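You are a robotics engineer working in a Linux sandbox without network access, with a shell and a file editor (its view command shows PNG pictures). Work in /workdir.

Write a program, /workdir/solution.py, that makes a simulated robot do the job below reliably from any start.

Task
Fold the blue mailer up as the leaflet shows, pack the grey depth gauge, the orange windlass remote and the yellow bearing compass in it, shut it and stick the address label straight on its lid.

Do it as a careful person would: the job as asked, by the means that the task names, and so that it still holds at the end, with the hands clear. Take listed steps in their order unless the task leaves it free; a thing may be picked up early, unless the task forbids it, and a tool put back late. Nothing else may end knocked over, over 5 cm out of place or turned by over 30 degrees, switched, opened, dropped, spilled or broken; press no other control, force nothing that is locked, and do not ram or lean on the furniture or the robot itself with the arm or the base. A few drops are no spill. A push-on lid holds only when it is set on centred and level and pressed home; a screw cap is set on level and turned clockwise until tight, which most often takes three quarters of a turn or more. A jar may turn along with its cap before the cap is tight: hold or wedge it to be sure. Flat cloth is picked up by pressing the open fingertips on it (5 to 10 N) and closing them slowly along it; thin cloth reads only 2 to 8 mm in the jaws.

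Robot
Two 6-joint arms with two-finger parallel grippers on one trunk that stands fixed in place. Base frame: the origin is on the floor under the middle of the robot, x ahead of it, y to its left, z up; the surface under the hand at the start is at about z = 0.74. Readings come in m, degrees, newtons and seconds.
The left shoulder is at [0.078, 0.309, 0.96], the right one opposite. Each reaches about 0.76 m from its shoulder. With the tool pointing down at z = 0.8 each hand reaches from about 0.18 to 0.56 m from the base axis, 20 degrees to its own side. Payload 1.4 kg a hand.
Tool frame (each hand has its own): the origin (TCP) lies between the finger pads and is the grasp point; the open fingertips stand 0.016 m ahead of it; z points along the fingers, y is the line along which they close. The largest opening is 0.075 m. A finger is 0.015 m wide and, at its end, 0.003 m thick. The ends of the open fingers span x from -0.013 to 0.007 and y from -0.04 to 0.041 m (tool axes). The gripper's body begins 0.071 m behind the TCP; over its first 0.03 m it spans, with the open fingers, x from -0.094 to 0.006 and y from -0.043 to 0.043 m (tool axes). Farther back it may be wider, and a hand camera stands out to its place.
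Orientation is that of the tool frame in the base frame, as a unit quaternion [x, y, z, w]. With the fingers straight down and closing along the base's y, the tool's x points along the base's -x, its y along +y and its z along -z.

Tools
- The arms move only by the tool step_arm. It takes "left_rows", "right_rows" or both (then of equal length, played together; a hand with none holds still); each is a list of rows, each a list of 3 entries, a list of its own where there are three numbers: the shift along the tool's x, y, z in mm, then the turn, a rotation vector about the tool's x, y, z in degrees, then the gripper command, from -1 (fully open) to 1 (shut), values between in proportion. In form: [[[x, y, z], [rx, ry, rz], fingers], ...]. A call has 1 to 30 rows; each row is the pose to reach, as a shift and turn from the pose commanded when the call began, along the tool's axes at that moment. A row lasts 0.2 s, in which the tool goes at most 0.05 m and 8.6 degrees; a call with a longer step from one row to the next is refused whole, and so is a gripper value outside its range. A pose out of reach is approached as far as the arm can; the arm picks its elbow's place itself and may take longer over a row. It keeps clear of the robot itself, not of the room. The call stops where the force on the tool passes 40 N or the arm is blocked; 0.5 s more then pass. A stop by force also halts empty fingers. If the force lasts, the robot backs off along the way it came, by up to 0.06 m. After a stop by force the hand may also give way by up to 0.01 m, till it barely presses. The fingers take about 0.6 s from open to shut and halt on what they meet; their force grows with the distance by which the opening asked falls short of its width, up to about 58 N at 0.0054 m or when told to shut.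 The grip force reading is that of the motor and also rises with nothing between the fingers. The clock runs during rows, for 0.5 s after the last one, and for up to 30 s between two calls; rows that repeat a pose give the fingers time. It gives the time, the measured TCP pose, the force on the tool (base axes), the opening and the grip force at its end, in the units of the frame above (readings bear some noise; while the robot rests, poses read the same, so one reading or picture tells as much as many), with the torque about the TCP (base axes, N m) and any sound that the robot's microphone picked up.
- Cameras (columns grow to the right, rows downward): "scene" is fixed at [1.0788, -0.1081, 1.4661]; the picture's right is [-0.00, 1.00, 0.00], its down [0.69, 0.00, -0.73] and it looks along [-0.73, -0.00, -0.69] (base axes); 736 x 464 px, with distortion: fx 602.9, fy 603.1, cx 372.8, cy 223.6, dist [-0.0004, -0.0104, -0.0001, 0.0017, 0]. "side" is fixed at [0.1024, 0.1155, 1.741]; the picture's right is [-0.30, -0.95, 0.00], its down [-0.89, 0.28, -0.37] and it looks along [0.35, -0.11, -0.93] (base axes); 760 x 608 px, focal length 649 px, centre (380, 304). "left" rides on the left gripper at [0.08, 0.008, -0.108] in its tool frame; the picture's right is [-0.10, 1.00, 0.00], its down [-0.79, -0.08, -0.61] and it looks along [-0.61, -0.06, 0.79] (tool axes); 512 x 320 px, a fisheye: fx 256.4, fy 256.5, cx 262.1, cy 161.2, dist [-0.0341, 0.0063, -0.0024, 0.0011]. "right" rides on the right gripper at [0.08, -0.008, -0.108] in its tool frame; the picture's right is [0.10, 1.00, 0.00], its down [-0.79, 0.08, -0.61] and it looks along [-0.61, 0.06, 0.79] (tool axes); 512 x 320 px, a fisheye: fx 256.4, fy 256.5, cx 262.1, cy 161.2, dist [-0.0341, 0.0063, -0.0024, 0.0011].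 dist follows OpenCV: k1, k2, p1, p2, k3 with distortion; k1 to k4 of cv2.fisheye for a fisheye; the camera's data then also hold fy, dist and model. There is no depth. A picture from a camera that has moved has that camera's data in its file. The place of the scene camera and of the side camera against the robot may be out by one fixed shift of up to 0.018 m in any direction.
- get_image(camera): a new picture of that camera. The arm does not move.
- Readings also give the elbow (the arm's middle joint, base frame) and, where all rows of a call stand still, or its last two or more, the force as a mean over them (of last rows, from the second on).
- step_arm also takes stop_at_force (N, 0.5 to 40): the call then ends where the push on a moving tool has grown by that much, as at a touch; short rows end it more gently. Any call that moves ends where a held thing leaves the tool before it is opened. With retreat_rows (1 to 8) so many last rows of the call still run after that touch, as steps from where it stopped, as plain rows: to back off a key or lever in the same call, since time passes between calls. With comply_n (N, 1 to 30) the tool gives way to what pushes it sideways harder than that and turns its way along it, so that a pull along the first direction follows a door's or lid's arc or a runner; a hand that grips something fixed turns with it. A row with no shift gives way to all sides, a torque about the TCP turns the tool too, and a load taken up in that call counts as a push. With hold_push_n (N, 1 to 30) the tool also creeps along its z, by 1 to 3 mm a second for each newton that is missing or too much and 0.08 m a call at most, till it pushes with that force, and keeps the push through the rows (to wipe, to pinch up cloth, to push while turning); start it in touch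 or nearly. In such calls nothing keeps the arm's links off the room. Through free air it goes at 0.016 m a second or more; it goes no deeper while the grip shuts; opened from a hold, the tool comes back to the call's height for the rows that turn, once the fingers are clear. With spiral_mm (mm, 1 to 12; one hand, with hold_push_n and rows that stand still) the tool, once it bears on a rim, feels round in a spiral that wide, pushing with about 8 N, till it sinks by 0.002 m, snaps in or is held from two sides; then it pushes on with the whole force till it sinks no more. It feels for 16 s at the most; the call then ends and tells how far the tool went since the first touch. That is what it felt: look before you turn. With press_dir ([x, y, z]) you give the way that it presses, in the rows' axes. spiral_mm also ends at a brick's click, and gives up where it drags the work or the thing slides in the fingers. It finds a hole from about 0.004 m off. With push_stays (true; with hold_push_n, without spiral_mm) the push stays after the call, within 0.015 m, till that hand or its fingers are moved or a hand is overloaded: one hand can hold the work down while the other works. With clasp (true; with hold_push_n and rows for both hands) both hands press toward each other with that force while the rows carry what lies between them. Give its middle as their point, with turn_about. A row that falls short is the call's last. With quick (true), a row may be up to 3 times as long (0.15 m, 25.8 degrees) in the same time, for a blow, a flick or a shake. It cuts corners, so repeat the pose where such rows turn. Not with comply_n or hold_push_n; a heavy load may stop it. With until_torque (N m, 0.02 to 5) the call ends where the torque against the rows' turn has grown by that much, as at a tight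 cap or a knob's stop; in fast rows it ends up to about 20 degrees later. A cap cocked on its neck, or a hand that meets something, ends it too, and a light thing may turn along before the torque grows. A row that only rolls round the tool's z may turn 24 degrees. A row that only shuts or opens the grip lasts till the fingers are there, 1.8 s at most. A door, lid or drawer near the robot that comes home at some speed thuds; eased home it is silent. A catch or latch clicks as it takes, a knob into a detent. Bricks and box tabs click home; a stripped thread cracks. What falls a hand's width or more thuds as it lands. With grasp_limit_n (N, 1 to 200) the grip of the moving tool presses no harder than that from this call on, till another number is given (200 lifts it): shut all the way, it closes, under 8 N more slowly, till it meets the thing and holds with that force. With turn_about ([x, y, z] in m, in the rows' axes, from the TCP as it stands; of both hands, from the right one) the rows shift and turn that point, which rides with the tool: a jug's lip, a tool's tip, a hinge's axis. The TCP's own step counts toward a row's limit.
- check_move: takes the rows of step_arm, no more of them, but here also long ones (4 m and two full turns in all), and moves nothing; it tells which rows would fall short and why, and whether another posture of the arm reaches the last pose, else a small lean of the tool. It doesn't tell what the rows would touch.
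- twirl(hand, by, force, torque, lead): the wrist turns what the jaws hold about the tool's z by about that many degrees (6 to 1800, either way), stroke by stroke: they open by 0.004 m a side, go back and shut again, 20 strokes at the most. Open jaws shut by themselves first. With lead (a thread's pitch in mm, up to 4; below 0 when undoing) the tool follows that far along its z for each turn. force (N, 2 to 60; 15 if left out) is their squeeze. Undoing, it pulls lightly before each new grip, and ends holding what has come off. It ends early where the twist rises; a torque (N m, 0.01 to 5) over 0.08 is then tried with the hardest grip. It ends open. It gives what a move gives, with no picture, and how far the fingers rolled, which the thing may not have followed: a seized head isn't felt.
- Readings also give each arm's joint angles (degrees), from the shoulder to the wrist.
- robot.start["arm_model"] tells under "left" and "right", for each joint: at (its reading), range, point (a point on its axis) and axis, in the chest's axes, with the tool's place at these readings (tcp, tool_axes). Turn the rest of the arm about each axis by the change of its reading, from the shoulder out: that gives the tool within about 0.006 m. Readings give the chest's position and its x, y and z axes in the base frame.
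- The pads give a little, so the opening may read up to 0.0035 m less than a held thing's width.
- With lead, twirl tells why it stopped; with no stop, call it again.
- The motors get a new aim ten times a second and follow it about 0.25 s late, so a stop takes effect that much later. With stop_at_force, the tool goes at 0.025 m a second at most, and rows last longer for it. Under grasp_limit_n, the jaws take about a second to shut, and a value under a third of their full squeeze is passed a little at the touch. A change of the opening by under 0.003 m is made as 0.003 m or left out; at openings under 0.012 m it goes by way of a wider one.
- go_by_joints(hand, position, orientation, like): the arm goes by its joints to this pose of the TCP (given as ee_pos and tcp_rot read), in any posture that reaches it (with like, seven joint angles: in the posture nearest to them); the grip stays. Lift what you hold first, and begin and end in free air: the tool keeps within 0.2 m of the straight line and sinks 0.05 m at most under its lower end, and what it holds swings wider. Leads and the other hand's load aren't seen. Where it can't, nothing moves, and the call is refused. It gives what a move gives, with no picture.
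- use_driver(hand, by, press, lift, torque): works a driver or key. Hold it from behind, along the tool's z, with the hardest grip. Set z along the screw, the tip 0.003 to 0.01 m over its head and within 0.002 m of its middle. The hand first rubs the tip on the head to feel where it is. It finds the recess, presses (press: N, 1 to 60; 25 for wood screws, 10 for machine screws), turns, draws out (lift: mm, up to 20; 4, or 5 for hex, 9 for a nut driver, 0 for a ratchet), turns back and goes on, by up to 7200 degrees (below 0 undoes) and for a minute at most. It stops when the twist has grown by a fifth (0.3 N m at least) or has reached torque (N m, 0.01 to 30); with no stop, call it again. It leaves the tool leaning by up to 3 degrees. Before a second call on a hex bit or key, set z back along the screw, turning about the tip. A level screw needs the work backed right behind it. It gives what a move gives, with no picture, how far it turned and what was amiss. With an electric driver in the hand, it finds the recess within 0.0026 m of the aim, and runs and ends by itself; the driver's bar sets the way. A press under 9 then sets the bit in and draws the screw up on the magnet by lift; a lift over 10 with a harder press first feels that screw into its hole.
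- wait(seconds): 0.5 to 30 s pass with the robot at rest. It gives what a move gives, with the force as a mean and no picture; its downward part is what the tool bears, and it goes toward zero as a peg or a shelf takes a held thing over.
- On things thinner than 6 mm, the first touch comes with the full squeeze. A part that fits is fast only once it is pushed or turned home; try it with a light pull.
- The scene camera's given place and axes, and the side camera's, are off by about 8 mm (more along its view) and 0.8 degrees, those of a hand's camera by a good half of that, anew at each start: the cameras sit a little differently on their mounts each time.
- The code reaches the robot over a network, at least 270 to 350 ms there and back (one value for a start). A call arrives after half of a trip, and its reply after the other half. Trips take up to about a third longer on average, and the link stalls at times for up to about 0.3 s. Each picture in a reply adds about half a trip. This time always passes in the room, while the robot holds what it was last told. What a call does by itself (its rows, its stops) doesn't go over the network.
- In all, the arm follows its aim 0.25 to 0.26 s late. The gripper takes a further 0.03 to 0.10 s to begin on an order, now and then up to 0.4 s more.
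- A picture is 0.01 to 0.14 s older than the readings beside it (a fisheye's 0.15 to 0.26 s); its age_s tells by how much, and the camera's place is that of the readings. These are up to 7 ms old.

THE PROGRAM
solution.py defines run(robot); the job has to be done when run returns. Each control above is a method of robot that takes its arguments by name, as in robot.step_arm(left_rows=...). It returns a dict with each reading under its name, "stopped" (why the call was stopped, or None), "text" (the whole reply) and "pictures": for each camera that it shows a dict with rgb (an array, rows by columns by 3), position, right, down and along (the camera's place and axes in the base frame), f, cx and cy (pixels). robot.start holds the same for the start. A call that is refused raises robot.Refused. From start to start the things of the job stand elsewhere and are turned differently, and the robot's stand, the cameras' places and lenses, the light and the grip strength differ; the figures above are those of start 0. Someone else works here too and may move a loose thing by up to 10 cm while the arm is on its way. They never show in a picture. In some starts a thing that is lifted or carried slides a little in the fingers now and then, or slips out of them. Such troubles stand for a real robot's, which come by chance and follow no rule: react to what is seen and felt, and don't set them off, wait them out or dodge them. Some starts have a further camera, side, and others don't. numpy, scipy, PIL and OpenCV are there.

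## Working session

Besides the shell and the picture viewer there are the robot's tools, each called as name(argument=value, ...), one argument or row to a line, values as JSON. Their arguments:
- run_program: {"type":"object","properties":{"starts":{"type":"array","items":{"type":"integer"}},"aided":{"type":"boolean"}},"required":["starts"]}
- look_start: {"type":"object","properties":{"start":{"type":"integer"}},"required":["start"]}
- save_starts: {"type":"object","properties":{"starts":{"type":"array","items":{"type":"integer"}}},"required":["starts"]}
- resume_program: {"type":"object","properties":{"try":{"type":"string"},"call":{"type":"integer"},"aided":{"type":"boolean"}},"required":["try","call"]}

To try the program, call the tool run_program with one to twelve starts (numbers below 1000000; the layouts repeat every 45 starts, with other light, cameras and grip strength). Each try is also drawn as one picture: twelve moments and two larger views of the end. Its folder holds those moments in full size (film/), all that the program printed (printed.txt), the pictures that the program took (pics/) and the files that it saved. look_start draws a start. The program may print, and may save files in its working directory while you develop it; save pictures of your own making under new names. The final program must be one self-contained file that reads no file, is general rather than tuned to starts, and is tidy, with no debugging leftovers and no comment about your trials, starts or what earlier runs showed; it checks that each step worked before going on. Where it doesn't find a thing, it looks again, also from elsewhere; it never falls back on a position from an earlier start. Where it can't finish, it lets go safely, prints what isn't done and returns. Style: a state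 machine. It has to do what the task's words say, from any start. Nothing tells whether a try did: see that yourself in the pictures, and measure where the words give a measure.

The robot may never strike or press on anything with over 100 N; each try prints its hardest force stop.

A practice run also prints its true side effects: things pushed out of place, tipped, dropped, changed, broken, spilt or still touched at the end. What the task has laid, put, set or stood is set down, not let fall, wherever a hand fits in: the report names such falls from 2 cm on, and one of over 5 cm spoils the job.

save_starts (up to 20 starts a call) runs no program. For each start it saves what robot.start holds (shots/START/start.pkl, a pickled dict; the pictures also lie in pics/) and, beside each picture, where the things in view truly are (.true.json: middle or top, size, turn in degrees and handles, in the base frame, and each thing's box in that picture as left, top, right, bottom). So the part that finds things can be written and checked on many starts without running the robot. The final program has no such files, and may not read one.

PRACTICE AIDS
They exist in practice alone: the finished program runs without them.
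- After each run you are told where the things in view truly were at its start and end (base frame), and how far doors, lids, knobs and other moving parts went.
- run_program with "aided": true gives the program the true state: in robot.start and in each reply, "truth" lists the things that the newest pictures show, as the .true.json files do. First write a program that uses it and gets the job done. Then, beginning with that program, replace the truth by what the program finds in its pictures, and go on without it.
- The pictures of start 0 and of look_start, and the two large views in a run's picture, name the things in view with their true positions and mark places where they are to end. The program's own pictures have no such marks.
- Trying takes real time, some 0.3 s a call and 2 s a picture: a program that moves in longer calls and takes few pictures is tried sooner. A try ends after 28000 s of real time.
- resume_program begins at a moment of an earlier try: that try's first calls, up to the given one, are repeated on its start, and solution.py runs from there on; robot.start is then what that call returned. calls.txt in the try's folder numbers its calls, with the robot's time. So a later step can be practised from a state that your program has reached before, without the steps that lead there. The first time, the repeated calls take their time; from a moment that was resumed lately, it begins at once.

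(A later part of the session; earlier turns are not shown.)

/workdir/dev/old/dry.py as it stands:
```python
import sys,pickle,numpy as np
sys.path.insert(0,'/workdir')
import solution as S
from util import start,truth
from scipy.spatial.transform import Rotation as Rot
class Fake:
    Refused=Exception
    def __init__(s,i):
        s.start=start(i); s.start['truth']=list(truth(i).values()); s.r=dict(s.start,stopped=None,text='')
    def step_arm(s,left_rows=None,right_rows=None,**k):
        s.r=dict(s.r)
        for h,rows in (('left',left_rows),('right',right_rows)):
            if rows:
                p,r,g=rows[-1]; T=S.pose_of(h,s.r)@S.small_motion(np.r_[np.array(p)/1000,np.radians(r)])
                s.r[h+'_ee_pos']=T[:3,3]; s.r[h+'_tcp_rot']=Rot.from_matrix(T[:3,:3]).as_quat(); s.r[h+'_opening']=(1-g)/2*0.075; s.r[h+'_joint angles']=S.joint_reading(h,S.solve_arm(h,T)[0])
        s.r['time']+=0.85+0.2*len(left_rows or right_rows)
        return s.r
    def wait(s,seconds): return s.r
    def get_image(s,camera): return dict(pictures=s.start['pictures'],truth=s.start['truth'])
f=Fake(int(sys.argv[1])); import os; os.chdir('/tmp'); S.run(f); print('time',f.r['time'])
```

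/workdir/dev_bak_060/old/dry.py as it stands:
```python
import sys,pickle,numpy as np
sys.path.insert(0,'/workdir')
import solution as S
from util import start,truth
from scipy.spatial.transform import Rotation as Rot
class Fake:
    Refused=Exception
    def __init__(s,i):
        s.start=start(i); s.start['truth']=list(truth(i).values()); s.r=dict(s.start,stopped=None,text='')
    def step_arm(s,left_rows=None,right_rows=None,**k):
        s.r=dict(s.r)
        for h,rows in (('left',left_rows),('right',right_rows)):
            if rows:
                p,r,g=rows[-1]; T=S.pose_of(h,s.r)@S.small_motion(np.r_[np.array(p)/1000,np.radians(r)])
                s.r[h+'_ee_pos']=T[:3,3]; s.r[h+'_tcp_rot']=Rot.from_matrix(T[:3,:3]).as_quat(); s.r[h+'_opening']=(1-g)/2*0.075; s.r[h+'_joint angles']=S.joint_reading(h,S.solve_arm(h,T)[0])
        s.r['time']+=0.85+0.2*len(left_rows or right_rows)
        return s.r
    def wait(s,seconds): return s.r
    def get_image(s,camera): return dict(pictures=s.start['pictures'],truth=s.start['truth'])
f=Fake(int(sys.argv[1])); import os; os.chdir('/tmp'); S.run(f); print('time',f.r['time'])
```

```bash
        self.crank_over('tuck', options, {'tuck': 3, 'lid': 3})
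        return 'fold the lid flaps'

    def labelling(self):
        def build(across, askew, pitch, flip, about, slope):
            shut = self.mailer.folded({'lid': 90, 'tuck': 90})
            steps = fetching(peel(shut, self.places['label'], across, askew, pitch, flip),
                             apply_label(shut, label_grip(across, askew, pitch, flip), pitch, about, slope))
            steps.liking = steps.liking - (pitch / 50) ** 2 - (askew / 150) ** 2
            return steps

        self.room.remove('label')
        return Errand('right', build, LABELLING)

    def shut_lid(self):
        """One hand leads the tuck behind the front wall, while the other bears on the lid and then presses it home."""
        if self.mailer.folds['lid'] > 83:
            return 'peel the label'

        def steadying(worker):
            return Errand(OTHER[worker.hand], lambda *p: steady(self.mailer, *p),
                          [(worker.numbers[0] - 0.015, worker.numbers[0] + 0.015), (-180, 180), (-45, 45), (-45, 45)])

        options = either(SIDE, lambda *p: lead_tuck(self.mailer, *p), [(-0.03, 0.03), (-15, 25), (25, 65), (-35, 35), EITHER])
        worker, helper = self.prepare([option + [self.labelling()] for option in options], steadying)
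        hand, other = worker.hand, helper.hand
        self.park(other)
        steps = self.arrive(worker, {'tuck': 3, 'lid': 3})
        start, ready = self.mailer, helper()['hover'][0]
        self.unsure = {'lid': (0, 92), 'tuck': (40, 100)}
        self.motion.move(hand, steps['enter'], speed=0.012)
        self.motion.move(hand, steps['tip'], speed=0.008)
        self.mailer = steps['tip'][-1].card
        self.travel(other, ready.pose, 0)
        self.look(self.eyes.views(*SIDE, 'scene'), 0.006, 2, {'lid': 4, 'tuck': 4})
        self.mailer = start.at(self.mailer.place)
        steps, holds = worker(), helper()
        self.mailer = holds['lead'][-1].card
        self.motion.move(other, holds['hover'] + holds['enter'], speed=0.01)
        self.motion.follow({hand: steps['lead'], other: holds['lead']}, speed=0.005)
        self.motion.play({hand: steps['leave'], other: holds['hold']}, speed=0.005)
        self.motion.move(other, holds['press'], speed=0.005)
        self.motion.wait(10)
        self.motion.move(other, holds['leave'], speed=0.008)
        self.mailer, self.unsure = holds['leave'][-1].card, {'lid': (50, 92)}
        self.park(other)
        self.verify(hand, {})
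        return 'shut the lid'

    def peel_label(self):
        self.park('left')
        self.seek_out('label', 'right')
        worker = self.prepare([[self.labelling()]])[0]
        steps = self.approach('label', worker)
        self.motion.move('right', steps['enter'], speed=0.01)
        self.motion.settle(['right'])
        self.motion.move('right', steps['shut'], grasp_limit_n=200)
        self.motion.move('right', steps['lift'], speed=0.006)
        self.carrier, self.grip = 'right', worker.numbers[:4]
        return 'lay the label'

    def lay_label(self):
        pitch = self.grip[2]
        worker = self.plan(Errand('right', lambda *p: apply_label(self.mailer, label_grip(*self.grip), pitch, *p), LABELLING[4:]),
                           self.posture('left'))
        held = moved_balls(inverse(label_point(-pitch) @ label_grip(*self.grip)), vector([0, 0.03, 0.03], [0, -0.02, 0.02], 0, 0.015))
        self.travel('right', shift(0, 0, 0.04) @ worker()['hover'][0].pose, 0, held, settle=False)
        self.look([self.behold('left', carry(self.mailer.place, LABEL_SPOT), -Y), self.eyes.view('scene')])
        steps = worker()
        self.motion.move('right', steps['hover'])
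        self.motion.settle(['right'])
        self.motion.move('right', steps['lower'], speed=0.006)
        self.carrier = None
        self.motion.move('right', [step for step in steps['leave'] for _ in range(2)], speed=0.006, slips=3)
        return 'press the label'

    def press_label(self):
        self.park('left')
        spot = self.mailer.place @ shift(*LABEL_SPOT)
        views = self.look([self.behold('right', spot[:3, 3]), self.eyes.view('scene')]).views
        place, match = refine(views, LABEL, self.mailer.place @ shift(*LABEL_SPOT), (0.02, 0.02, 15), self.random, other=('blue',))
        if match < 0.42:
            raise Setback('the label is not on the lid')
        on_lid = inverse(self.mailer.place) @ place
        worker, steps = self.begin(either(('right', 'left'), lambda *p: dab(self.mailer, self.mailer.place @ on_lid, *p), [EITHER, (-30, 30)]))
        self.motion.move(worker.hand, steps['work'] + steps['leave'], speed=0.012)
        self.unsure = {'lid': (50, 92)}
        self.verify(worker.hand, {})
        return 'clear away'

    def clear_away(self):
        for hand in SIDE:
            self.park(hand)
        return 'done'


# state: (what it does, how often it may be entered)
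STATES = {
    'survey': (Job.survey, 4),
    'find the things': (Job.find_things, 4),
    'crease the flaps': (Job.crease_flaps, 18),
    'lift the back': (Job.lift_back, 8),
    'fold the front': (Job.fold_front, 10),
    'fold the ears': (Job.fold_ears, 10),
    'lock the first wall': (Job.lock_first_wall, 6),
    'lock the second wall': (Job.lock_second_wall, 6),
    'fetch an item': (Job.fetch_item, 20),
    'lay the item': (Job.lay_item, 12),
    'fold the lid flaps': (Job.fold_lid_flaps, 14),
    'shut the lid': (Job.shut_lid, 6),
    'peel the label': (Job.peel_label, 5),
    'lay the label': (Job.lay_label, 4),
    'press the label': (Job.press_label, 4),
    'clear away': (Job.clear_away, 3),
}
E
python3 - <<'E'
from ed import *
sub('p70_job.py',"        self.packed = []\n","        self.packed, self.front_top = [], 148\n")
sub('p70_job.py',"""            self.carrier = None
            raise Setback(f'the {name} has slipped out')
""","""            self.carrier = None
            print(f'The {name} has slipped out of the fingers.')
            return 'fetch an item'
""")
E
cat > x_dev.py <<'E'


# ---- development harness
import pickle, glob, os, time, traceback, collections
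np.set_printoptions(precision=3,suppress=True,linewidth=200)
SHORT=lambda n:n.replace('blue mailer ','').replace('lid wing','wing').replace('wall top','top').replace(' wall','').replace('lid tuck','tuck').replace('tuck flap','tuck')
ABB=lambda k:k.replace('right ','R').replace('left ','L').replace(' ear','E').replace('front','fr').replace('back','bk')
class Spy:
    def __init__(s,robot,n=0): s.r=robot; s.n=n; s.truth={}; s.log=[]; s.job=None; s.fresh={}
    def __getattr__(s,k):
        a=getattr(s.r,k)
        if k in('start','Refused') or not callable(a): return a
        def f(**kw):
            try: r=a(**kw)
            finally: s.n+=1
            if k=='get_image':
                for t in r.get('truth') or []: s.truth[t['name']]=t; s.fresh[t['name']]=s.n
                s.log.append(dict(n=s.n,cam=kw['camera'],truth=r.get('truth'),state=freeze(s.job)))
            elif r.get('stopped') or any(w in r.get('text','') for w in('out of reach','sound','click','heard')): P('  !!',s.n,r.get('stopped'),[l[:150] for l in r['text'].split('\n') if not l.startswith(('left_','right_','chest','time','stopped'))])
            return r
        return f
LINES=[]
def P(*a): LINES.append(' '.join(str(x) for x in a))
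def freeze(j):
    def plain(o):
        if isinstance(o,dict): return {k:plain(v) for k,v in o.items() if k not in('robot','pictures','truth','arm_model','random','letting_go','step')}
        if isinstance(o,(list,tuple)): return type(o)(plain(v) for v in o)
        if type(o).__name__=='View': return dict(__cls='View',**{k:v for k,v in o.__dict__.items() if k in('size','focal','centre','fisheye','dist','nominal','camera')})
        if type(o).__name__ in('Arm','Motion','Eyes','Room','Mailer','Linkage') or o is j: return dict(__cls=type(o).__name__,**plain({k:v for k,v in o.__dict__.items() if not(k=='arms' and o is not j)}))
        if isinstance(o,np.ndarray): return o.copy()
        return o
    return plain(j)
def thaw(d,robot,cls=None):
    def build(o):
        if isinstance(o,dict) and '__cls' in o:
            x=object.__new__((cls or Dev) if o is d else globals()[o['__cls']]); x.__dict__.update({k:build(v) for k,v in o.items() if k!='__cls'}); return x
        if isinstance(o,dict): return {k:build(v) for k,v in o.items()}
        if isinstance(o,(list,tuple)): return type(o)(build(v) for v in o)
        return o.copy() if isinstance(o,np.ndarray) else o
    j=build(d)
    for a in j.arms.values(): a.step=None
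    for v in getattr(j.eyes,'last',{}).values(): v.mask=np.zeros(v.size[::-1],np.uint8)
    j.motion.arms=j.eyes.arms=j.arms; j.motion.robot=j.eyes.robot=robot; j.random=np.random.default_rng(1); j.letting_go=None
    for k,v in DEFAULTS.items(): j.__dict__.setdefault(k,copy.copy(v))
    return j
DEFAULTS={}
def true_folds(j): return {SHORT(t['name']):t['now'] for t in j.motion.robot.truth.values() if 'now' in t}
def brief(F): return ' '.join('%s=%.0f'%(ABB(k),v) for k,v in F.items() if abs(v)>=1.5 and not 88.5<v<91.5 or k in('lid',) and abs(v)>1.5)
def errs(j):
    T=true_folds(j); F=j.motion.robot.fresh
    return ' '.join('%s %.0f/%.0f'%(ABB(k),j.mailer.folds[k],v) for k,v in T.items() if abs(v-j.mailer.folds[k])>2.5 and k.split()[-1] not in('top',) and not(k.split()[0] in j.locked and 'inner' in k))
def tr(j,n):
    t=j.motion.robot.truth.get({'label':'address label'}.get(n,n))
    return '%s yaw %.0f tilt %.0f'%(t['centre'],t['yaw'],t['tilt']) if t else '-'
def sp(p): return '(%.3f %.3f %.0f)'%tuple(p)
class Dev(Job):
    def choose(s,options,hold=None):
        t=time.process_time(); r=super().choose(options,hold)
        P('  choose %.1f'%r[0],r[1].hand[0],r[1].numbers.round(3).tolist(),s.margins(r[1].hand,r[1].build(*r[1].numbers[:,None]))[0].round(1) if r[0]<.7 else '',*(('help %.1f'%r[2].margin,r[2].numbers.round(2).tolist()) if r[2] else ()),'%.0fs'%(time.process_time()-t)); return r
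    def station(s,errands):
        t=time.process_time(); r=super().station(errands); P('  station %.1f'%r[0],sp(r[1]),errands[0].hand[0],'%.0fs'%(time.process_time()-t)); return r
    def slide(s,spot):
        r=super().slide(spot); P('  slide',r,sp(spot),'->',sp(spot_of(s.mailer.place))); return r
    def look(s,views,*a,**k):
        f=super().look(views,*a,**k); R=k.get('ranges') or {}
        P('  ',s.motion.robot.n,'look',''.join(v.camera[0] for v in views),'q%.2f'%f.quality,sp(spot_of(s.mailer.place)),' '.join('%s=%.0f%s'%(ABB(n),f.mailer.folds[n],'' if f.shows(n) else '?') for n in R),'|',errs(s)); return f
    def sight(s,name,views):
        r=super().sight(name,views); P('  ',s.motion.robot.n,'sight',name.split()[-1],r,'%.2f'%MATCH[0],sp(spot_of(s.places[name])) if r else '',tr(s,name)); return r
    def grasp(s,hand,steps,*a):
        try: super().grasp(hand,steps,*a)
        finally:
            if steps['shut']: P('  ',s.motion.robot.n,'grasp',hand[0],'%.1f'%(1000*s.arms[hand].opening))
MATCH=[0]; _refine=refine
def refine(*a,**k):
    r=_refine(*a,**k); MATCH[0]=r[1]; return r
_wait=Motion.wait
def _spy_wait(s,seconds):
    _wait(s,seconds)
    if seconds>=3 and isinstance(s.robot,Spy) and PEEK:
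        j=s.robot.job; j.eyes.view('scene'); T=true_folds(j)
        P('  ',s.robot.n,'held',' '.join('%s=%.1f'%(ABB(n),T.get(n,-99)) for n in j.unsure),' '.join('%s op %.1f lag %.1f F %s'%(h[0],1000*a.opening,1000*apart(a.pose,a.meant)[0],a.force.round()) for h,a in s.arms.items() if a.load.any()))
Motion.wait=_spy_wait; PEEK=True
def stored(run,n): return pickle.load(open(glob.glob('/workdir/runs/%s*/cp.pkl'%run)[0],'rb'))[n]
def drive(robot,resume=None,until='done',cls=None,patience=99,state=None):
    spy=Spy(robot); cps={}
    if resume:
        first,d=stored(*resume); spy.n=resume[1]; j=thaw(d,spy,cls); state=state or first
    else: j=(cls or Dev)(spy); state='survey'
    spy.job=j; visits=collections.Counter(); hurt=False; sets=[]; times=[]
    try:
        while state not in('done',until) and visits[state]<STATES[state][1] and len(sets)<=patience:
            visits[state]+=1
            try:
                if hurt: j.recover(); hurt=False
                cps[spy.n]=(state,freeze(j)); P('#',spy.n,state,'t%.0f cpu%.0f'%(j.motion.reply['time'],time.process_time()),'|',brief(true_folds(j)))
                state=getattr(j,STATES[state][0].__name__)()
            except Setback as e:
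                w=[f.name for f in traceback.extract_tb(e.__traceback__)][1:]; P('  SETBACK',spy.n,e,'/'.join(w)); hurt=True; sets.append('%d %s: %s'%(spy.n,state,str(e)[:70]))
        if not hurt: cps[spy.n]=(state,freeze(j))
    except Exception: P(traceback.format_exc()); print(traceback.format_exc()[-900:])
    finally:
        if not getattr(robot,'dry',0):
            pickle.dump(cps,open('cp.pkl','wb')); pickle.dump(spy.log,open('log.pkl','wb')); open('trace.txt','w').write('\n'.join(LINES)+'\n')
            print('END',state,spy.n,'t%.0f cpu%.0f'%(j.motion.reply['time'],time.process_time()),brief(true_folds(j))); print('\n'.join(sets[:8]))
    return j,state,sets
E
cat > lib.py <<'E'
from util import *
import time
for f in sorted(glob.glob('/workdir/dev/p[0-7][0-9]_*.py'))+['/workdir/dev/x_dev.py']: exec(compile(open(f).read(),f,'exec'))
def true_mailer(T):
    m=[t for t in T if t['name']=='blue mailer'][0]
    return Mailer(frame(turn(Z,m['yaw']+90),(m['centre'][0],m['centre'][1],0.74)),{SHORT(t['name']):t['now'] for t in T if 'now' in t})
def overlay(view,mailer,scale=1,im=None):
    im=cv2.resize(view.rgb,None,fx=scale,fy=scale,interpolation=cv2.INTER_CUBIC) if im is None else im
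    i,p,o,b=visible_edges(view,mailer.frames())
    for a,bb in zip((view.project(p)+0.5)*scale-0.5,b): cv2.circle(im,tuple(int(v) for v in a.round()),0 if scale<2 else 1,(255,0,255) if bb else (255,255,0),-1)
    return im
def tile(ims,n,name='a'):
    h=max(i.shape[0] for i in ims); w=max(i.shape[1] for i in ims)
    ims=[np.pad(i,((0,h-i.shape[0]),(0,w-i.shape[1]),(0,0))) for i in ims]
    while len(ims)%n: ims.append(0*ims[0])
    save(name,np.vstack([np.hstack(ims[j:j+n]) for j in range(0,len(ims),n)]))
def draw(steps,axes=(0,2),scale=1100,W=300,H=330,centre=(0.02,0.13),every=1):
    ims=[]
    for s in steps[::every]:
        if s.card is None: continue
        im=np.full((H,W,3),255,np.uint8); B=inverse(s.card.place)
        px=lambda p:np.stack([(p[...,axes[0]]-centre[0])*scale+W/2,H/2-(p[...,axes[1]]-centre[1])*scale],-1).round().astype(np.int32)
        for n,m in zip(NAMES,s.card.frames()):
            o=PANELS[n][3]; cv2.polylines(im,[px(carry(B@m,vector(o[:,0],o[:,1],CARD/2)))],True,(0,0,255) if n in s.touch else(160,160,220),1)
        for b in moved_balls(B@s.pose,SHUT_HAND+scaled(JAW,s.opening)[...,None]*(0,.5,0,0)): cv2.circle(im,tuple(int(v) for v in px(b)),max(1,int(b[3]*scale)),(60,60,60),1)
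        a=carry(B,s.at); cv2.line(im,tuple(int(v) for v in px(a)),tuple(int(v) for v in px(a+turned(B,s.force)*0.01)),(255,0,0),2)
        cv2.putText(im,'%.0f'%(1000*s.opening),(3,14),0,0.5,(0,0,0),1); ims.append(im)
    return ims
def folder(run): return glob.glob('/workdir/runs/%s*'%run)[0]
class Replay:
    start={}; truth={}; fresh={}; n=0
    def __init__(s,pics): s.pics=pics
    def get_image(s,camera): return dict(pictures={camera:s.pics[camera]})
def logs(run):
    L=pickle.load(open(folder(run)+'/log.pkl','rb'))
    for l in L: l['run']=run
    return L
def picture(l): return l.get('pic') or loadpic(glob.glob('%s/pics/%03d_%s.png'%(folder(l['run']),l['n'],l['cam']))[0])
def replay(l):
    j=thaw(l['state'],Replay({l['cam']:picture(l)})); j.eyes.__dict__.setdefault('last',{}); return j,j.eyes.view(l['cam'])
def worst(j,h,M,n=3,other=None):
    a=j.arms[h]; R=[]
    for part,steps in M.parts.items():
        for k,s in enumerate(steps):
            if s.card is None: continue
            q=a.true.solve(s.pose)[0]; Q=Posture(a,q[None],np.array([s.opening]),s.yielding(a.true.frames(q))[None]); m=j.room.margins(Q,s.card.frames(),other,s.touch)[0]
            R.append((round(float(m.min()),2),part,k,m.round(1).tolist(),q.round().tolist()))
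    for r in sorted(R)[:n]: print('   ',*r)
E
cat > dry.py <<'E'
from lib import *
import multiprocessing as mp, sys
TH=pickle.load(open('things.pkl','rb')); PEEK=False
class Nobody:
    dry=1
    class Refused(Exception): pass
    def __init__(s,i): s.start=start(i)
def order(s,tool,**k):
    s.robot.n+=1; s.reply=dict(s.reply,stopped=None,text='')
    for h,a in s.arms.items():
        if tool=='step_arm' and h+'_rows' in k:
            a.reading=a.goal.copy(); j=s.robot.job
            a.opening=max(a.grip,a.opening if j.carrier==h and a.grip==0 and j.item else 0)
            if k.get('rate')==1.5: s.clicks+=1
Motion.order=order
_play=Motion.play
def play(s,paths,**k):
    _play(s,paths,**k)
    for h,p in paths.items():
        if p[-1].told!=p[-1].opening: s.arms[h].opening=float(p[-1].opening)
    if k.get('rate')==1.5: s.clicks+=1
Motion.play=play
class F:
    quality=1
    def shows(s,n): return True
class Dry(Dev):
    def survey(j):
        i=j.i=I[0]; T=truth(i); B,m,L,q,c=TH[i]
        j.mailer=Mailer(on_table((*T['blue mailer']['centre'][:2],T['blue mailer']['yaw']+90))); j.eyes.calibrated=True
        for h in SIDE:
            v=j.eyes.last[h]=View(j.eyes.robot.start['pictures'][h]); v.camera=h; v.nominal=inverse(j.arms[h].nominal.tool(j.arms[h].reading))@v.pose
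        j.eyes.view=lambda c:j.eyes.imagine(c,j.arms[c].pose) if c in SIDE else None
        if i in(3,16,21): L=frame(np.eye(3),({3:.69,16:.635,21:.635}[i],-.05,TABLE))
        j.note('board',B); j.note('leaflet',L); t=T['address label']; j.note('label',frame(turn(Z,t['yaw']+90),(*t['centre'][:2],FEEDER_TOP)))
        for n in ITEMS: j.note(n,frame(turn(Z,T[n]['yaw']),(*T[n]['centre'][:2],BOARD_TOP)))
        j.wish=vector(0.385,min(B[1,3]-0.34,-0.06),5)
        if len(sys.argv)>3:
            j.mailer=Mailer(on_table((.37,min(B[1,3]-.25,0),0)),{n:90. for n in NAMES[1:] if 'wing' not in n and n not in('lid','tuck')}|{'front':88,'back':88.5,'left top':80,'right top':80,'left inner':100,'right inner':100}); j.locked=list(SIDE); return 'lock the second wall'
        return 'crease the flaps'
    def look(j,views,*a,**k): f=F(); f.views=views; return f
    def sight(j,name,views): j.note(name,j.places[name]); return True
    def grasp(j,hand,steps,force,thinnest=0): Job.grasp(j,hand,steps,force,-1)
refine=lambda views,shape,place,*a,**k:(place,1)
freeze=lambda j:None
I=[0]
def one(i):
    I[0]=i; LINES.clear(); t=time.process_time()
    j,state,sets=drive(Nobody(i),cls=Dry,until=sys.argv[2] if len(sys.argv)>2 else 'done',patience=5); open('/workdir/dev/dry/%d.txt'%i,'w').write('\n'.join(LINES)+'\n')
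    return '%d %s calls %d slides %d cpu %.0f %s'%(i,state,j.motion.robot.n,sum('slide True' in l for l in LINES),time.process_time()-t,sets)
if __name__=='__main__':
    with mp.Pool(2) as pool:
        for r in pool.imap(one,eval(sys.argv[1])): print(r,flush=True)
E
mkdir -p dry; export OMP_NUM_THREADS=1 OPENBLAS_NUM_THREADS=1; unset OMP_NUM_THREADS; nproc; export OMP_NUM_THREADS=1; time timeout 550 python3 dry.py "[14,19]"; cat dry/14.txt | cut -c1-190 | head -120
```

```text
2
real	9m10.013s
user	0m0.284s
sys	0m0.089s
cat: dry/14.txt: No such file or directory
```

```bash
cd /workdir/dev; ls -la; wc -l p*.py x_dev.py dry.py; cat dry.py; pgrep -af python
```

```text
total 552
drwxr-xr-x  4 agent agent  4096 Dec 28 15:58 .
drwxr-xr-x 10 agent agent  4096 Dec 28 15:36 ..
drwxr-xr-x  2 agent agent  4096 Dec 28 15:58 dry
-rw-r--r--  1 agent agent  2818 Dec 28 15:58 dry.py
-rw-r--r--  1 agent agent   288 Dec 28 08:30 e11.py
-rw-r--r--  1 agent agent  1994 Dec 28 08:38 e12.py
-rw-r--r--  1 agent agent   755 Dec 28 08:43 e13.py
-rw-r--r--  1 agent agent   299 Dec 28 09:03 e14.py
-rw-r--r--  1 agent agent  2266 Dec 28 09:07 e15.py
-rw-r--r--  1 agent agent  1019 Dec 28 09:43 e16.py
-rw-r--r--  1 agent agent   628 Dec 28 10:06 e17.py
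-rw-r--r--  1 agent agent   921 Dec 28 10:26 e18.py
-rw-r--r--  1 agent agent  1653 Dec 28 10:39 e19.py
-rw-r--r--  1 agent agent  1661 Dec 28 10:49 e20.py
-rw-r--r--  1 agent agent  1372 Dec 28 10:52 e21.py
-rw-r--r--  1 agent agent  1460 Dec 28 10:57 e22.py
-rw-r--r--  1 agent agent   528 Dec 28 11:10 e23.py
-rw-r--r--  1 agent agent   834 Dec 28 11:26 e24.py
-rw-r--r--  1 agent agent  1031 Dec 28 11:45 e25.py
-rw-r--r--  1 agent agent   575 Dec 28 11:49 e26.py
-rw-r--r--  1 agent agent   860 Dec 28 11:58 e27.py
-rw-r--r--  1 agent agent  1069 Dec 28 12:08 e28.py
-rw-r--r--  1 agent agent   713 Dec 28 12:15 e29.py
-rw-r--r--  1 agent agent  1908 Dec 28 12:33 e30.py
-rw-r--r--  1 agent agent   794 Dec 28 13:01 e31.py
-rw-r--r--  1 agent agent  1121 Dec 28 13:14 e32.py
-rw-r--r--  1 agent agent   248 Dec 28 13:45 e33.py
-rw-r--r--  1 agent agent   270 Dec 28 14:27 e34.py
-rw-r--r--  1 agent agent   406 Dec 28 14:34 e35.py
-rw-r--r--  1 agent agent  1589 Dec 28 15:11 e36.py
-rw-r--r--  1 agent agent   277 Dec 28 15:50 ed.py
-rw-r--r--  1 agent agent 33910 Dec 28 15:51 hyp.pkl
-rw-r--r--  1 agent agent   688 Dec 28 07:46 last.py
-rw-r--r--  1 agent agent  1072 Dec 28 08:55 lay.py
-rw-r--r--  1 agent agent  3049 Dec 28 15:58 lib.py
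-rwxr-xr-x  1 agent agent   116 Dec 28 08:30 mk.sh
-rw-r--r--  1 agent agent   865 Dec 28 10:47 mont.py
drwxr-xr-x  2 agent agent  4096 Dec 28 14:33 old
-rw-r--r--  1 agent agent  6481 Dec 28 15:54 p10_base.py
-rw-r--r--  1 agent agent  2806 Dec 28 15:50 p15_body.py
-rw-r--r--  1 agent agent  3488 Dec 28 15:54 p20_model.py
-rw-r--r--  1 agent agent  5097 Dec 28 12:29 p25_view.py
-rw-r--r--  1 agent agent 12545 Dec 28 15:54 p30_fit.py
-rw-r--r--  1 agent agent 11075 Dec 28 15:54 p40_arm.py
-rw-r--r--  1 agent agent  7164 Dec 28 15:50 p42_room.py
-rw-r--r--  1 agent agent  5583 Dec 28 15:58 p44_things.py
-rw-r--r--  1 agent agent  6253 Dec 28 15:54 p45_eyes.py
-rw-r--r--  1 agent agent 13265 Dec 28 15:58 p50_work.py
-rw-r--r--  1 agent agent 15838 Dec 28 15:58 p55_flap.py
-rw-r--r--  1 agent agent  5451 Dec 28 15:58 p56_lid.py
-rw-r--r--  1 agent agent  3990 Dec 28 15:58 p57_pack.py
-rw-r--r--  1 agent agent  3118 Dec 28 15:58 p58_label.py
-rw-r--r--  1 agent agent 17462 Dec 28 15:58 p60_hands.py
-rw-r--r--  1 agent agent 18904 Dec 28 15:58 p70_job.py
-rwxr-xr-x  1 agent agent    63 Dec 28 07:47 pr.sh
-rw-r--r--  1 agent agent  1105 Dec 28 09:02 t1.py
-rw-r--r--  1 agent agent  1447 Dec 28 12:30 t10.py
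-rw-r--r--  1 agent agent  1988 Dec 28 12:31 t11.py
-rw-r--r--  1 agent agent   806 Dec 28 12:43 t12.py
-rw-r--r--  1 agent agent   690 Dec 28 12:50 t13.py
-rw-r--r--  1 agent agent   799 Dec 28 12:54 t14.py
-rw-r--r--  1 agent agent   302 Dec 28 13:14 t15.py
-rw-r--r--  1 agent agent   760 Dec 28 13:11 t16.py
-rw-r--r--  1 agent agent  1460 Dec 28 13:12 t17.py
-rw-r--r--  1 agent agent   435 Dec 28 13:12 t18.py
-rw-r--r--  1 agent agent   635 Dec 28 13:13 t19.py
-rw-r--r--  1 agent agent   850 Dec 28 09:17 t2.py
-rw-r--r--  1 agent agent   805 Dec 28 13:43 t20.py
-rw-r--r--  1 agent agent   592 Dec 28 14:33 t21.py
-rw-r--r--  1 agent agent   855 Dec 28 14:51 t22.py
-rw-r--r--  1 agent agent   752 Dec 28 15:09 t23.py
-rw-r--r--  1 agent agent   270 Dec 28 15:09 t24.py
-rw-r--r--  1 agent agent   478 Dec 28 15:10 t25.py
-rw-r--r--  1 agent agent   431 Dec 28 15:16 t26.py
-rw-r--r--  1 agent agent  1795 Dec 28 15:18 t27.py
-rw-r--r--  1 agent agent   649 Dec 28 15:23 t28.py
-rw-r--r--  1 agent agent  1536 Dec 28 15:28 t29.py
-rw-r--r--  1 agent agent   672 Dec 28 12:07 t3.py
-rw-r--r--  1 agent agent   457 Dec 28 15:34 t30.py
-rw-r--r--  1 agent agent  5319 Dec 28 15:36 t31.py
-rw-r--r--  1 agent agent   772 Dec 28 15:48 t32.py
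-rw-r--r--  1 agent agent   299 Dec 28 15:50 t33.py
-rw-r--r--  1 agent agent  1597 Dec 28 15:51 t34.py
-rw-r--r--  1 agent agent   567 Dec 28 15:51 t35.py
-rw-r--r--  1 agent agent   628 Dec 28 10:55 t4.py
-rw-r--r--  1 agent agent   697 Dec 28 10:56 t5.py
-rw-r--r--  1 agent agent   568 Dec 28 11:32 t6.py
-rw-r--r--  1 agent agent   430 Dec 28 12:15 t7.py
-rw-r--r--  1 agent agent  2152 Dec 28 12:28 t8.py
-rw-r--r--  1 agent agent   924 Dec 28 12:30 t9.py
-rw-r--r--  1 agent agent  1222 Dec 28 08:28 t_cal.py
-rw-r--r--  1 agent agent 17640 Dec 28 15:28 things.pkl
-rw-r--r--  1 agent agent  1403 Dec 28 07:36 util.py
-rw-r--r--  1 agent agent  7088 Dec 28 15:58 x_dev.py
-rw-r--r--  1 agent agent 16018 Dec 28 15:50 x_do.py
-rw-r--r--  1 agent agent   720 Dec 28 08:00 zoom.py
   185 p10_base.py
    58 p15_body.py
    82 p20_model.py
    99 p25_view.py
   228 p30_fit.py
   227 p40_arm.py
   137 p42_room.py
    96 p44_things.py
   116 p45_eyes.py
   244 p50_work.py
   272 p55_flap.py
    89 p56_lid.py
    73 p57_pack.py
    58 p58_label.py
   330 p60_hands.py
   372 p70_job.py
   105 x_dev.py
    52 dry.py
  2823 total
from lib import *
import multiprocessing as mp, sys
TH=pickle.load(open('things.pkl','rb')); PEEK=False
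class Nobody:
    dry=1
    class Refused(Exception): pass
    def __init__(s,i): s.start=start(i)
def order(s,tool,**k):
    s.robot.n+=1; s.reply=dict(s.reply,stopped=None,text='')
    for h,a in s.arms.items():
        if tool=='step_arm' and h+'_rows' in k:
            a.reading=a.goal.copy(); j=s.robot.job
            a.opening=max(a.grip,a.opening if j.carrier==h and a.grip==0 and j.item else 0)
            if k.get('rate')==1.5: s.clicks+=1
Motion.order=order
_play=Motion.play
def play(s,paths,**k):
    _play(s,paths,**k)
    for h,p in paths.items():
        if p[-1].told!=p[-1].opening: s.arms[h].opening=float(p[-1].opening)
    if k.get('rate')==1.5: s.clicks+=1
Motion.play=play
class F:
    quality=1
    def shows(s,n): return True
class Dry(Dev):
    def survey(j):
        i=j.i=I[0]; T=truth(i); B,m,L,q,c=TH[i]
        j.mailer=Mailer(on_table((*T['blue mailer']['centre'][:2],T['blue mailer']['yaw']+90))); j.eyes.calibrated=True
        for h in SIDE:
            v=j.eyes.last[h]=View(j.eyes.robot.start['pictures'][h]); v.camera=h; v.nominal=inverse(j.arms[h].nominal.tool(j.arms[h].reading))@v.pose
        j.eyes.view=lambda c:j.eyes.imagine(c,j.arms[c].pose) if c in SIDE else None
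        if i in(3,16,21): L=frame(np.eye(3),({3:.69,16:.635,21:.635}[i],-.05,TABLE))
        j.note('board',B); j.note('leaflet',L); t=T['address label']; j.note('label',frame(turn(Z,t['yaw']+90),(*t['centre'][:2],FEEDER_TOP)))
        for n in ITEMS: j.note(n,frame(turn(Z,T[n]['yaw']),(*T[n]['centre'][:2],BOARD_TOP)))
        j.wish=vector(0.385,min(B[1,3]-0.34,-0.06),5)
        if len(sys.argv)>3:
            j.mailer=Mailer(on_table((.37,min(B[1,3]-.25,0),0)),{n:90. for n in NAMES[1:] if 'wing' not in n and n not in('lid','tuck')}|{'front':88,'back':88.5,'left top':80,'right top':80,'left inner':100,'right inner':100}); j.locked=list(SIDE); return 'lock the second wall'
        return 'crease the flaps'
    def look(j,views,*a,**k): f=F(); f.views=views; return f
    def sight(j,name,views): j.note(name,j.places[name]); return True
    def grasp(j,hand,steps,force,thinnest=0): Job.grasp(j,hand,steps,force,-1)
refine=lambda views,shape,place,*a,**k:(place,1)
freeze=lambda j:None
I=[0]
def one(i):
    I[0]=i; LINES.clear(); t=time.process_time()
    j,state,sets=drive(Nobody(i),cls=Dry,until=sys.argv[2] if len(sys.argv)>2 else 'done',patience=5); open('/workdir/dev/dry/%d.txt'%i,'w').write('\n'.join(LINES)+'\n')
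    return '%d %s calls %d slides %d cpu %.0f %s'%(i,state,j.motion.robot.n,sum('slide True' in l for l in LINES),time.process_time()-t,sets)
if __name__=='__main__':
    with mp.Pool(2) as pool:
        for r in pool.imap(one,eval(sys.argv[1])): print(r,flush=True)
```

```bash
cd /workdir/dev; cat p10_base.py p15_body.py
```

```text
import copy
import math
import re

import cv2
import numpy as np
from scipy.optimize import least_squares
from scipy.spatial.transform import Rotation


# ---------------------------------------------------------------- rigid motions
# Most of these also take stacks of vectors, angles or frames.

X, Y, Z = np.eye(3)


def vector(*parts):
    return np.stack(np.broadcast_arrays(*parts), -1).astype(float)


def scaled(v, factor):
    return v * np.asarray(factor, float)[..., None]


def size(v):
    return np.sqrt(np.einsum('...i,...i', v, v))


def unit(v):
    return scaled(v, 1 / np.maximum(size(v), 1e-12))


def cross(a, b):
    a, b = np.asarray(a, float), np.asarray(b, float)
    return a[..., [1, 2, 0]] * b[..., [2, 0, 1]] - a[..., [2, 0, 1]] * b[..., [1, 2, 0]]


def turn(axis, degrees):
    """Rotation matrix about an axis."""
    skew = cross(np.eye(3), unit(axis)[..., None, :])
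    angle = np.radians(degrees)[..., None, None]
    return np.eye(3) + np.sin(angle) * skew + (1 - np.cos(angle)) * (skew @ skew)


def frame(rotation=np.eye(3), position=(0, 0, 0)):
    m = np.zeros(np.broadcast_shapes(np.shape(rotation)[:-2], np.shape(position)[:-1]) + (4, 4))
    m[..., :3, :3], m[..., :3, 3], m[..., 3, 3] = rotation, position, 1
    return m


def shift(x, y, z):
    return frame(position=vector(x, y, z))


def turned(m, v):
    """The vector v, turned as the frame or rotation m is."""
    return (m[..., :3, :3] @ np.asarray(v, float)[..., None])[..., 0]


def carry(m, points):
    """The points, moved by the frame m."""
    return turned(m, points) + m[..., :3, 3]


def inverse(m):
    back = np.swapaxes(m[..., :3, :3], -1, -2)
    return frame(back, -turned(back, m[..., :3, 3]))


def hinge(point, axis, degrees):
    """A turn about the line through a point."""
    r = turn(axis, degrees)
    return frame(r, point - turned(r, point))


def yaw_of(m):
    return np.degrees(np.arctan2(m[..., 1, 0], m[..., 0, 0]))


def rotvec(rotation):
    return Rotation.from_matrix(rotation).as_rotvec()


def small_motion(six):
    """Frame from a shift and a rotation vector."""
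    return frame(turn(six[3:6], np.degrees(size(six[3:6]))), six[:3])


def apart(a, b):
    """Distance (m) and angle (degrees) between two frames."""
    cosine = ((a[..., :3, :3] * b[..., :3, :3]).sum((-1, -2)) - 1) / 2
    return size(a[..., :3, 3] - b[..., :3, 3]), np.degrees(np.arccos(np.clip(cosine, -1, 1)))


def twist(point, axis):
    """Unit turn about a line as (shift of the origin, rotation vector)."""
    return np.concatenate(np.broadcast_arrays(cross(point, axis), axis), -1)


def free_twists(point, metres, degrees):
    """Six twists, one a column: shifts along and turns about the base's axes."""
    shifts = np.eye(3, 6) * np.broadcast_to(metres, 3)[:, None]
    return np.vstack([shifts, scaled(twist(point, np.eye(3)), np.radians(degrees))]).T


def twisted(m, six):
    """The frame m after a small twist."""
    return frame(small_motion(six)[:3, :3] @ m[:3, :3], m[:3, 3] + six[:3] + cross(six[3:], m[:3, 3]))


# ---------------------------------------------------------------- the arms

SIDE = {'left': 1, 'right': -1}
OTHER = {'left': 'right', 'right': 'left'}
UPPER_ARM, FOREARM, WRIST = 0.264, (0.245, 0.06), 0.074
TOOL = frame([[0, 0, 1], [0, 1, 0], [-1, 0, 0]], (0.1663, 0, -0.044))
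LINKS = np.array([(0, 0, 0), (0.02, 0, 0), (0, 0, UPPER_ARM), (FOREARM[0], 0, FOREARM[1]), (WRIST, 0, 0), (0, 0, 0)])
JOINT_AXES = np.array([Z, Y, Y, Y, Z, X])
JOINT_LOW = np.array([-148, -88, -88, -88, -88, -118.0])
JOINT_HIGH = np.array([148, 118, 85, 88, 88, 118.0])
OPEN, TIP, CAMERA = 0.075, 0.0158, (0.08, 0, -0.108)


class Linkage:
    """The joints and links of one arm; stand is how far its shoulder is off its nominal place."""

    def __init__(self, hand, stand=np.eye(4)):
        self.shoulder = shift(0.06, 0.3 * SIDE[hand], 0.96) @ stand

    def frames(self, q):
        """Frames after each joint, and last that of the tool."""
        joints, frames = frame(turn(JOINT_AXES, q), LINKS), [self.shoulder]
        for k in range(6):
            frames.append(frames[-1] @ joints[..., k, :, :])
        return np.stack(frames[1:] + [frames[-1] @ TOOL], -3)

    def tool(self, q):
        return self.frames(q)[..., 6, :, :]

    def solve(self, tool):
        """Joint angles for a tool pose, and how many degrees the arm keeps from being stretched out."""
        wrist = inverse(self.shoulder) @ tool @ inverse(TOOL)
        dx, dy, dz = np.moveaxis(wrist[..., :3, 3], -1, 0)
        yaw = np.arctan2(dy, dx)
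        r = turn(Z, -np.degrees(yaw)) @ wrist[..., :3, :3]
        sway = np.arcsin(np.clip(r[..., 1, 0], -1, 1))
        pitch = (np.arctan2(-r[..., 2, 0], r[..., 0, 0]) + math.pi / 2) % (2 * math.pi) - math.pi / 2
        roll = np.arctan2(-r[..., 1, 2], r[..., 1, 1])
        out, up = np.hypot(dx, dy) - 0.02 - WRIST * np.cos(pitch), dz + WRIST * np.sin(pitch)
        forearm, span = math.hypot(*FOREARM), np.hypot(out, up)
        reach = UPPER_ARM + forearm
        d = np.clip(span, 0.05, reach - 1e-6)
        lift = np.arccos((UPPER_ARM ** 2 + d * d - forearm ** 2) / (2 * UPPER_ARM * d))
        bend = np.arccos((UPPER_ARM ** 2 + forearm ** 2 - d * d) / (2 * UPPER_ARM * forearm))
        shoulder = np.arctan2(out, up) - lift
        elbow = math.pi / 2 - bend + math.atan2(FOREARM[1], FOREARM[0])
        return np.degrees(vector(yaw, shoulder, elbow, pitch - shoulder - elbow, sway, roll)), (reach - span) * 600


def joint_twists(frames):
    """[joint, twist] for the frames of a linkage."""
    return twist(frames[..., :6, :3, 3], turned(frames[..., :6, :, :], JOINT_AXES))


def joint_torques(frames, point, force):
    twists = joint_twists(frames)
    return (twists[..., :3] * force[..., None, :] + twists[..., 3:] * cross(point, force)[..., None, :]).sum(-1)


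def joint_margin(q):
    return np.minimum(q - JOINT_LOW, JOINT_HIGH - q).min(-1)


def pose_of(hand, reading):
    return frame(Rotation.from_quat(reading[hand + '_tcp_rot']).as_matrix(), reading[hand + '_ee_pos'])


def leaning(yaw, about_x=0, about_y=0):
    """The tool's orientation: fingers down, turned about the vertical, then leant about its own x and y."""
    return turn(Z, yaw) @ np.diag([-1.0, 1, -1]) @ turn(X, about_x) @ turn(Y, about_y)


def tool_at(rotation, point, tool_point=(0, 0, TIP)):
    """The tool pose that puts a point of the tool at a place."""
    return frame(rotation, point - turned(rotation, tool_point))


# ---------------------------------------------------------------- the robot's shape, as balls (x, y, z, radius)

def row_of_balls(a, b, radius, count):
    return [(*p, radius) for p in np.linspace(a, b, count)]


def finger_balls():
    """One finger in the tool frame, its inner face at y = 0."""
    balls = []
    for z, half in ((0.014, 0.002), (0.009, 0.0022), (0.002, 0.0026), (-0.007, 0.0032), (-0.018, 0.0045),
                    (-0.03, 0.007), (-0.044, 0.01), (-0.058, 0.012)):
        heel = -0.006 - (0.016 - z) if z > -0.04 else -0.075 if z > -0.05 else -0.094
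        balls += row_of_balls((0.007 - half, half, z), (heel + 1.4 * half, half, z), half,
                              2 + int((0.007 - heel) / 0.022))
    return np.array(balls)


FINGER = finger_balls()
PALM = np.array(
    [(x, y, -0.083, 0.014) for x in (-0.082, -0.056, -0.032, -0.006) for y in (-0.031, 0, 0.031)]
    + row_of_balls((-0.044, 0, -0.105), (-0.044, 0, -0.175), 0.032, 4)
    + [(-0.083, 0, -0.102, 0.018), (0.088, 0, -0.117, 0.022)]
    + row_of_balls((0, 0, -0.125), (0.06, 0, -0.118), 0.01, 4))
SHUT_HAND = np.vstack([FINGER, FINGER * (1, -1, 1, 1), PALM])
JAW = np.r_[np.ones(len(FINGER)), -np.ones(len(FINGER)), np.zeros(len(PALM))]
ARM = ((1, np.array(row_of_balls((0, 0, 0), (0, 0, UPPER_ARM), 0.045, 6))),
       (2, np.array(row_of_balls((0.04, 0, 0.055), (0.21, 0, 0.06), 0.042, 5) + [(0.245, 0, 0.06, 0.048)])),
       (3, np.array([(0.074, 0, 0.06, 0.04), (0.035, 0, 0.05, 0.036)])))
HAND = len(SHUT_HAND)
BASE = np.array([(0.0325, 0, 0.84), (0.1325, 0.43, 0.025)])


def moved_balls(m, balls):
    centres = balls[..., :3] @ np.swapaxes(m[..., :3, :3], -1, -2) + m[..., None, :3, 3]
    return np.concatenate([centres, np.broadcast_to(balls[..., 3:], centres.shape[:-1] + (1,))], -1)


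def arm_balls(frames, opening):
    """The hand and the arm in the base frame; the fingers come first."""
    hand = SHUT_HAND + scaled(JAW, opening)[..., None] * (0, 0.5, 0, 0)
    return np.concatenate([moved_balls(frames[..., 6, :, :], hand)]
                          + [moved_balls(frames[..., k, :, :], balls) for k, balls in ARM], -2)


def ball_gap(a, b):
    """The least gap between two sets of balls."""
    a, b = a.astype(np.float32), np.swapaxes(b, -1, -2).astype(np.float32)
    squares = (a[..., :3] ** 2).sum(-1, keepdims=True) - 2 * a[..., :3] @ b[..., :3, :]
    squares += (b[..., :3, :] ** 2).sum(-2, keepdims=True)
    return ((np.sqrt(abs(squares)) - b[..., 3:, :]).min(-1) - a[..., 3]).min(-1)


def box_gaps(balls, middle, half):
    x, y, z = (abs(balls[..., k] - middle[k]) - half[k] for k in range(3))
    outside = np.sqrt(np.maximum(x, 0) ** 2 + np.maximum(y, 0) ** 2 + np.maximum(z, 0) ** 2)
    return outside + np.minimum(np.maximum(np.maximum(x, y), z), 0) - balls[..., 3]
```

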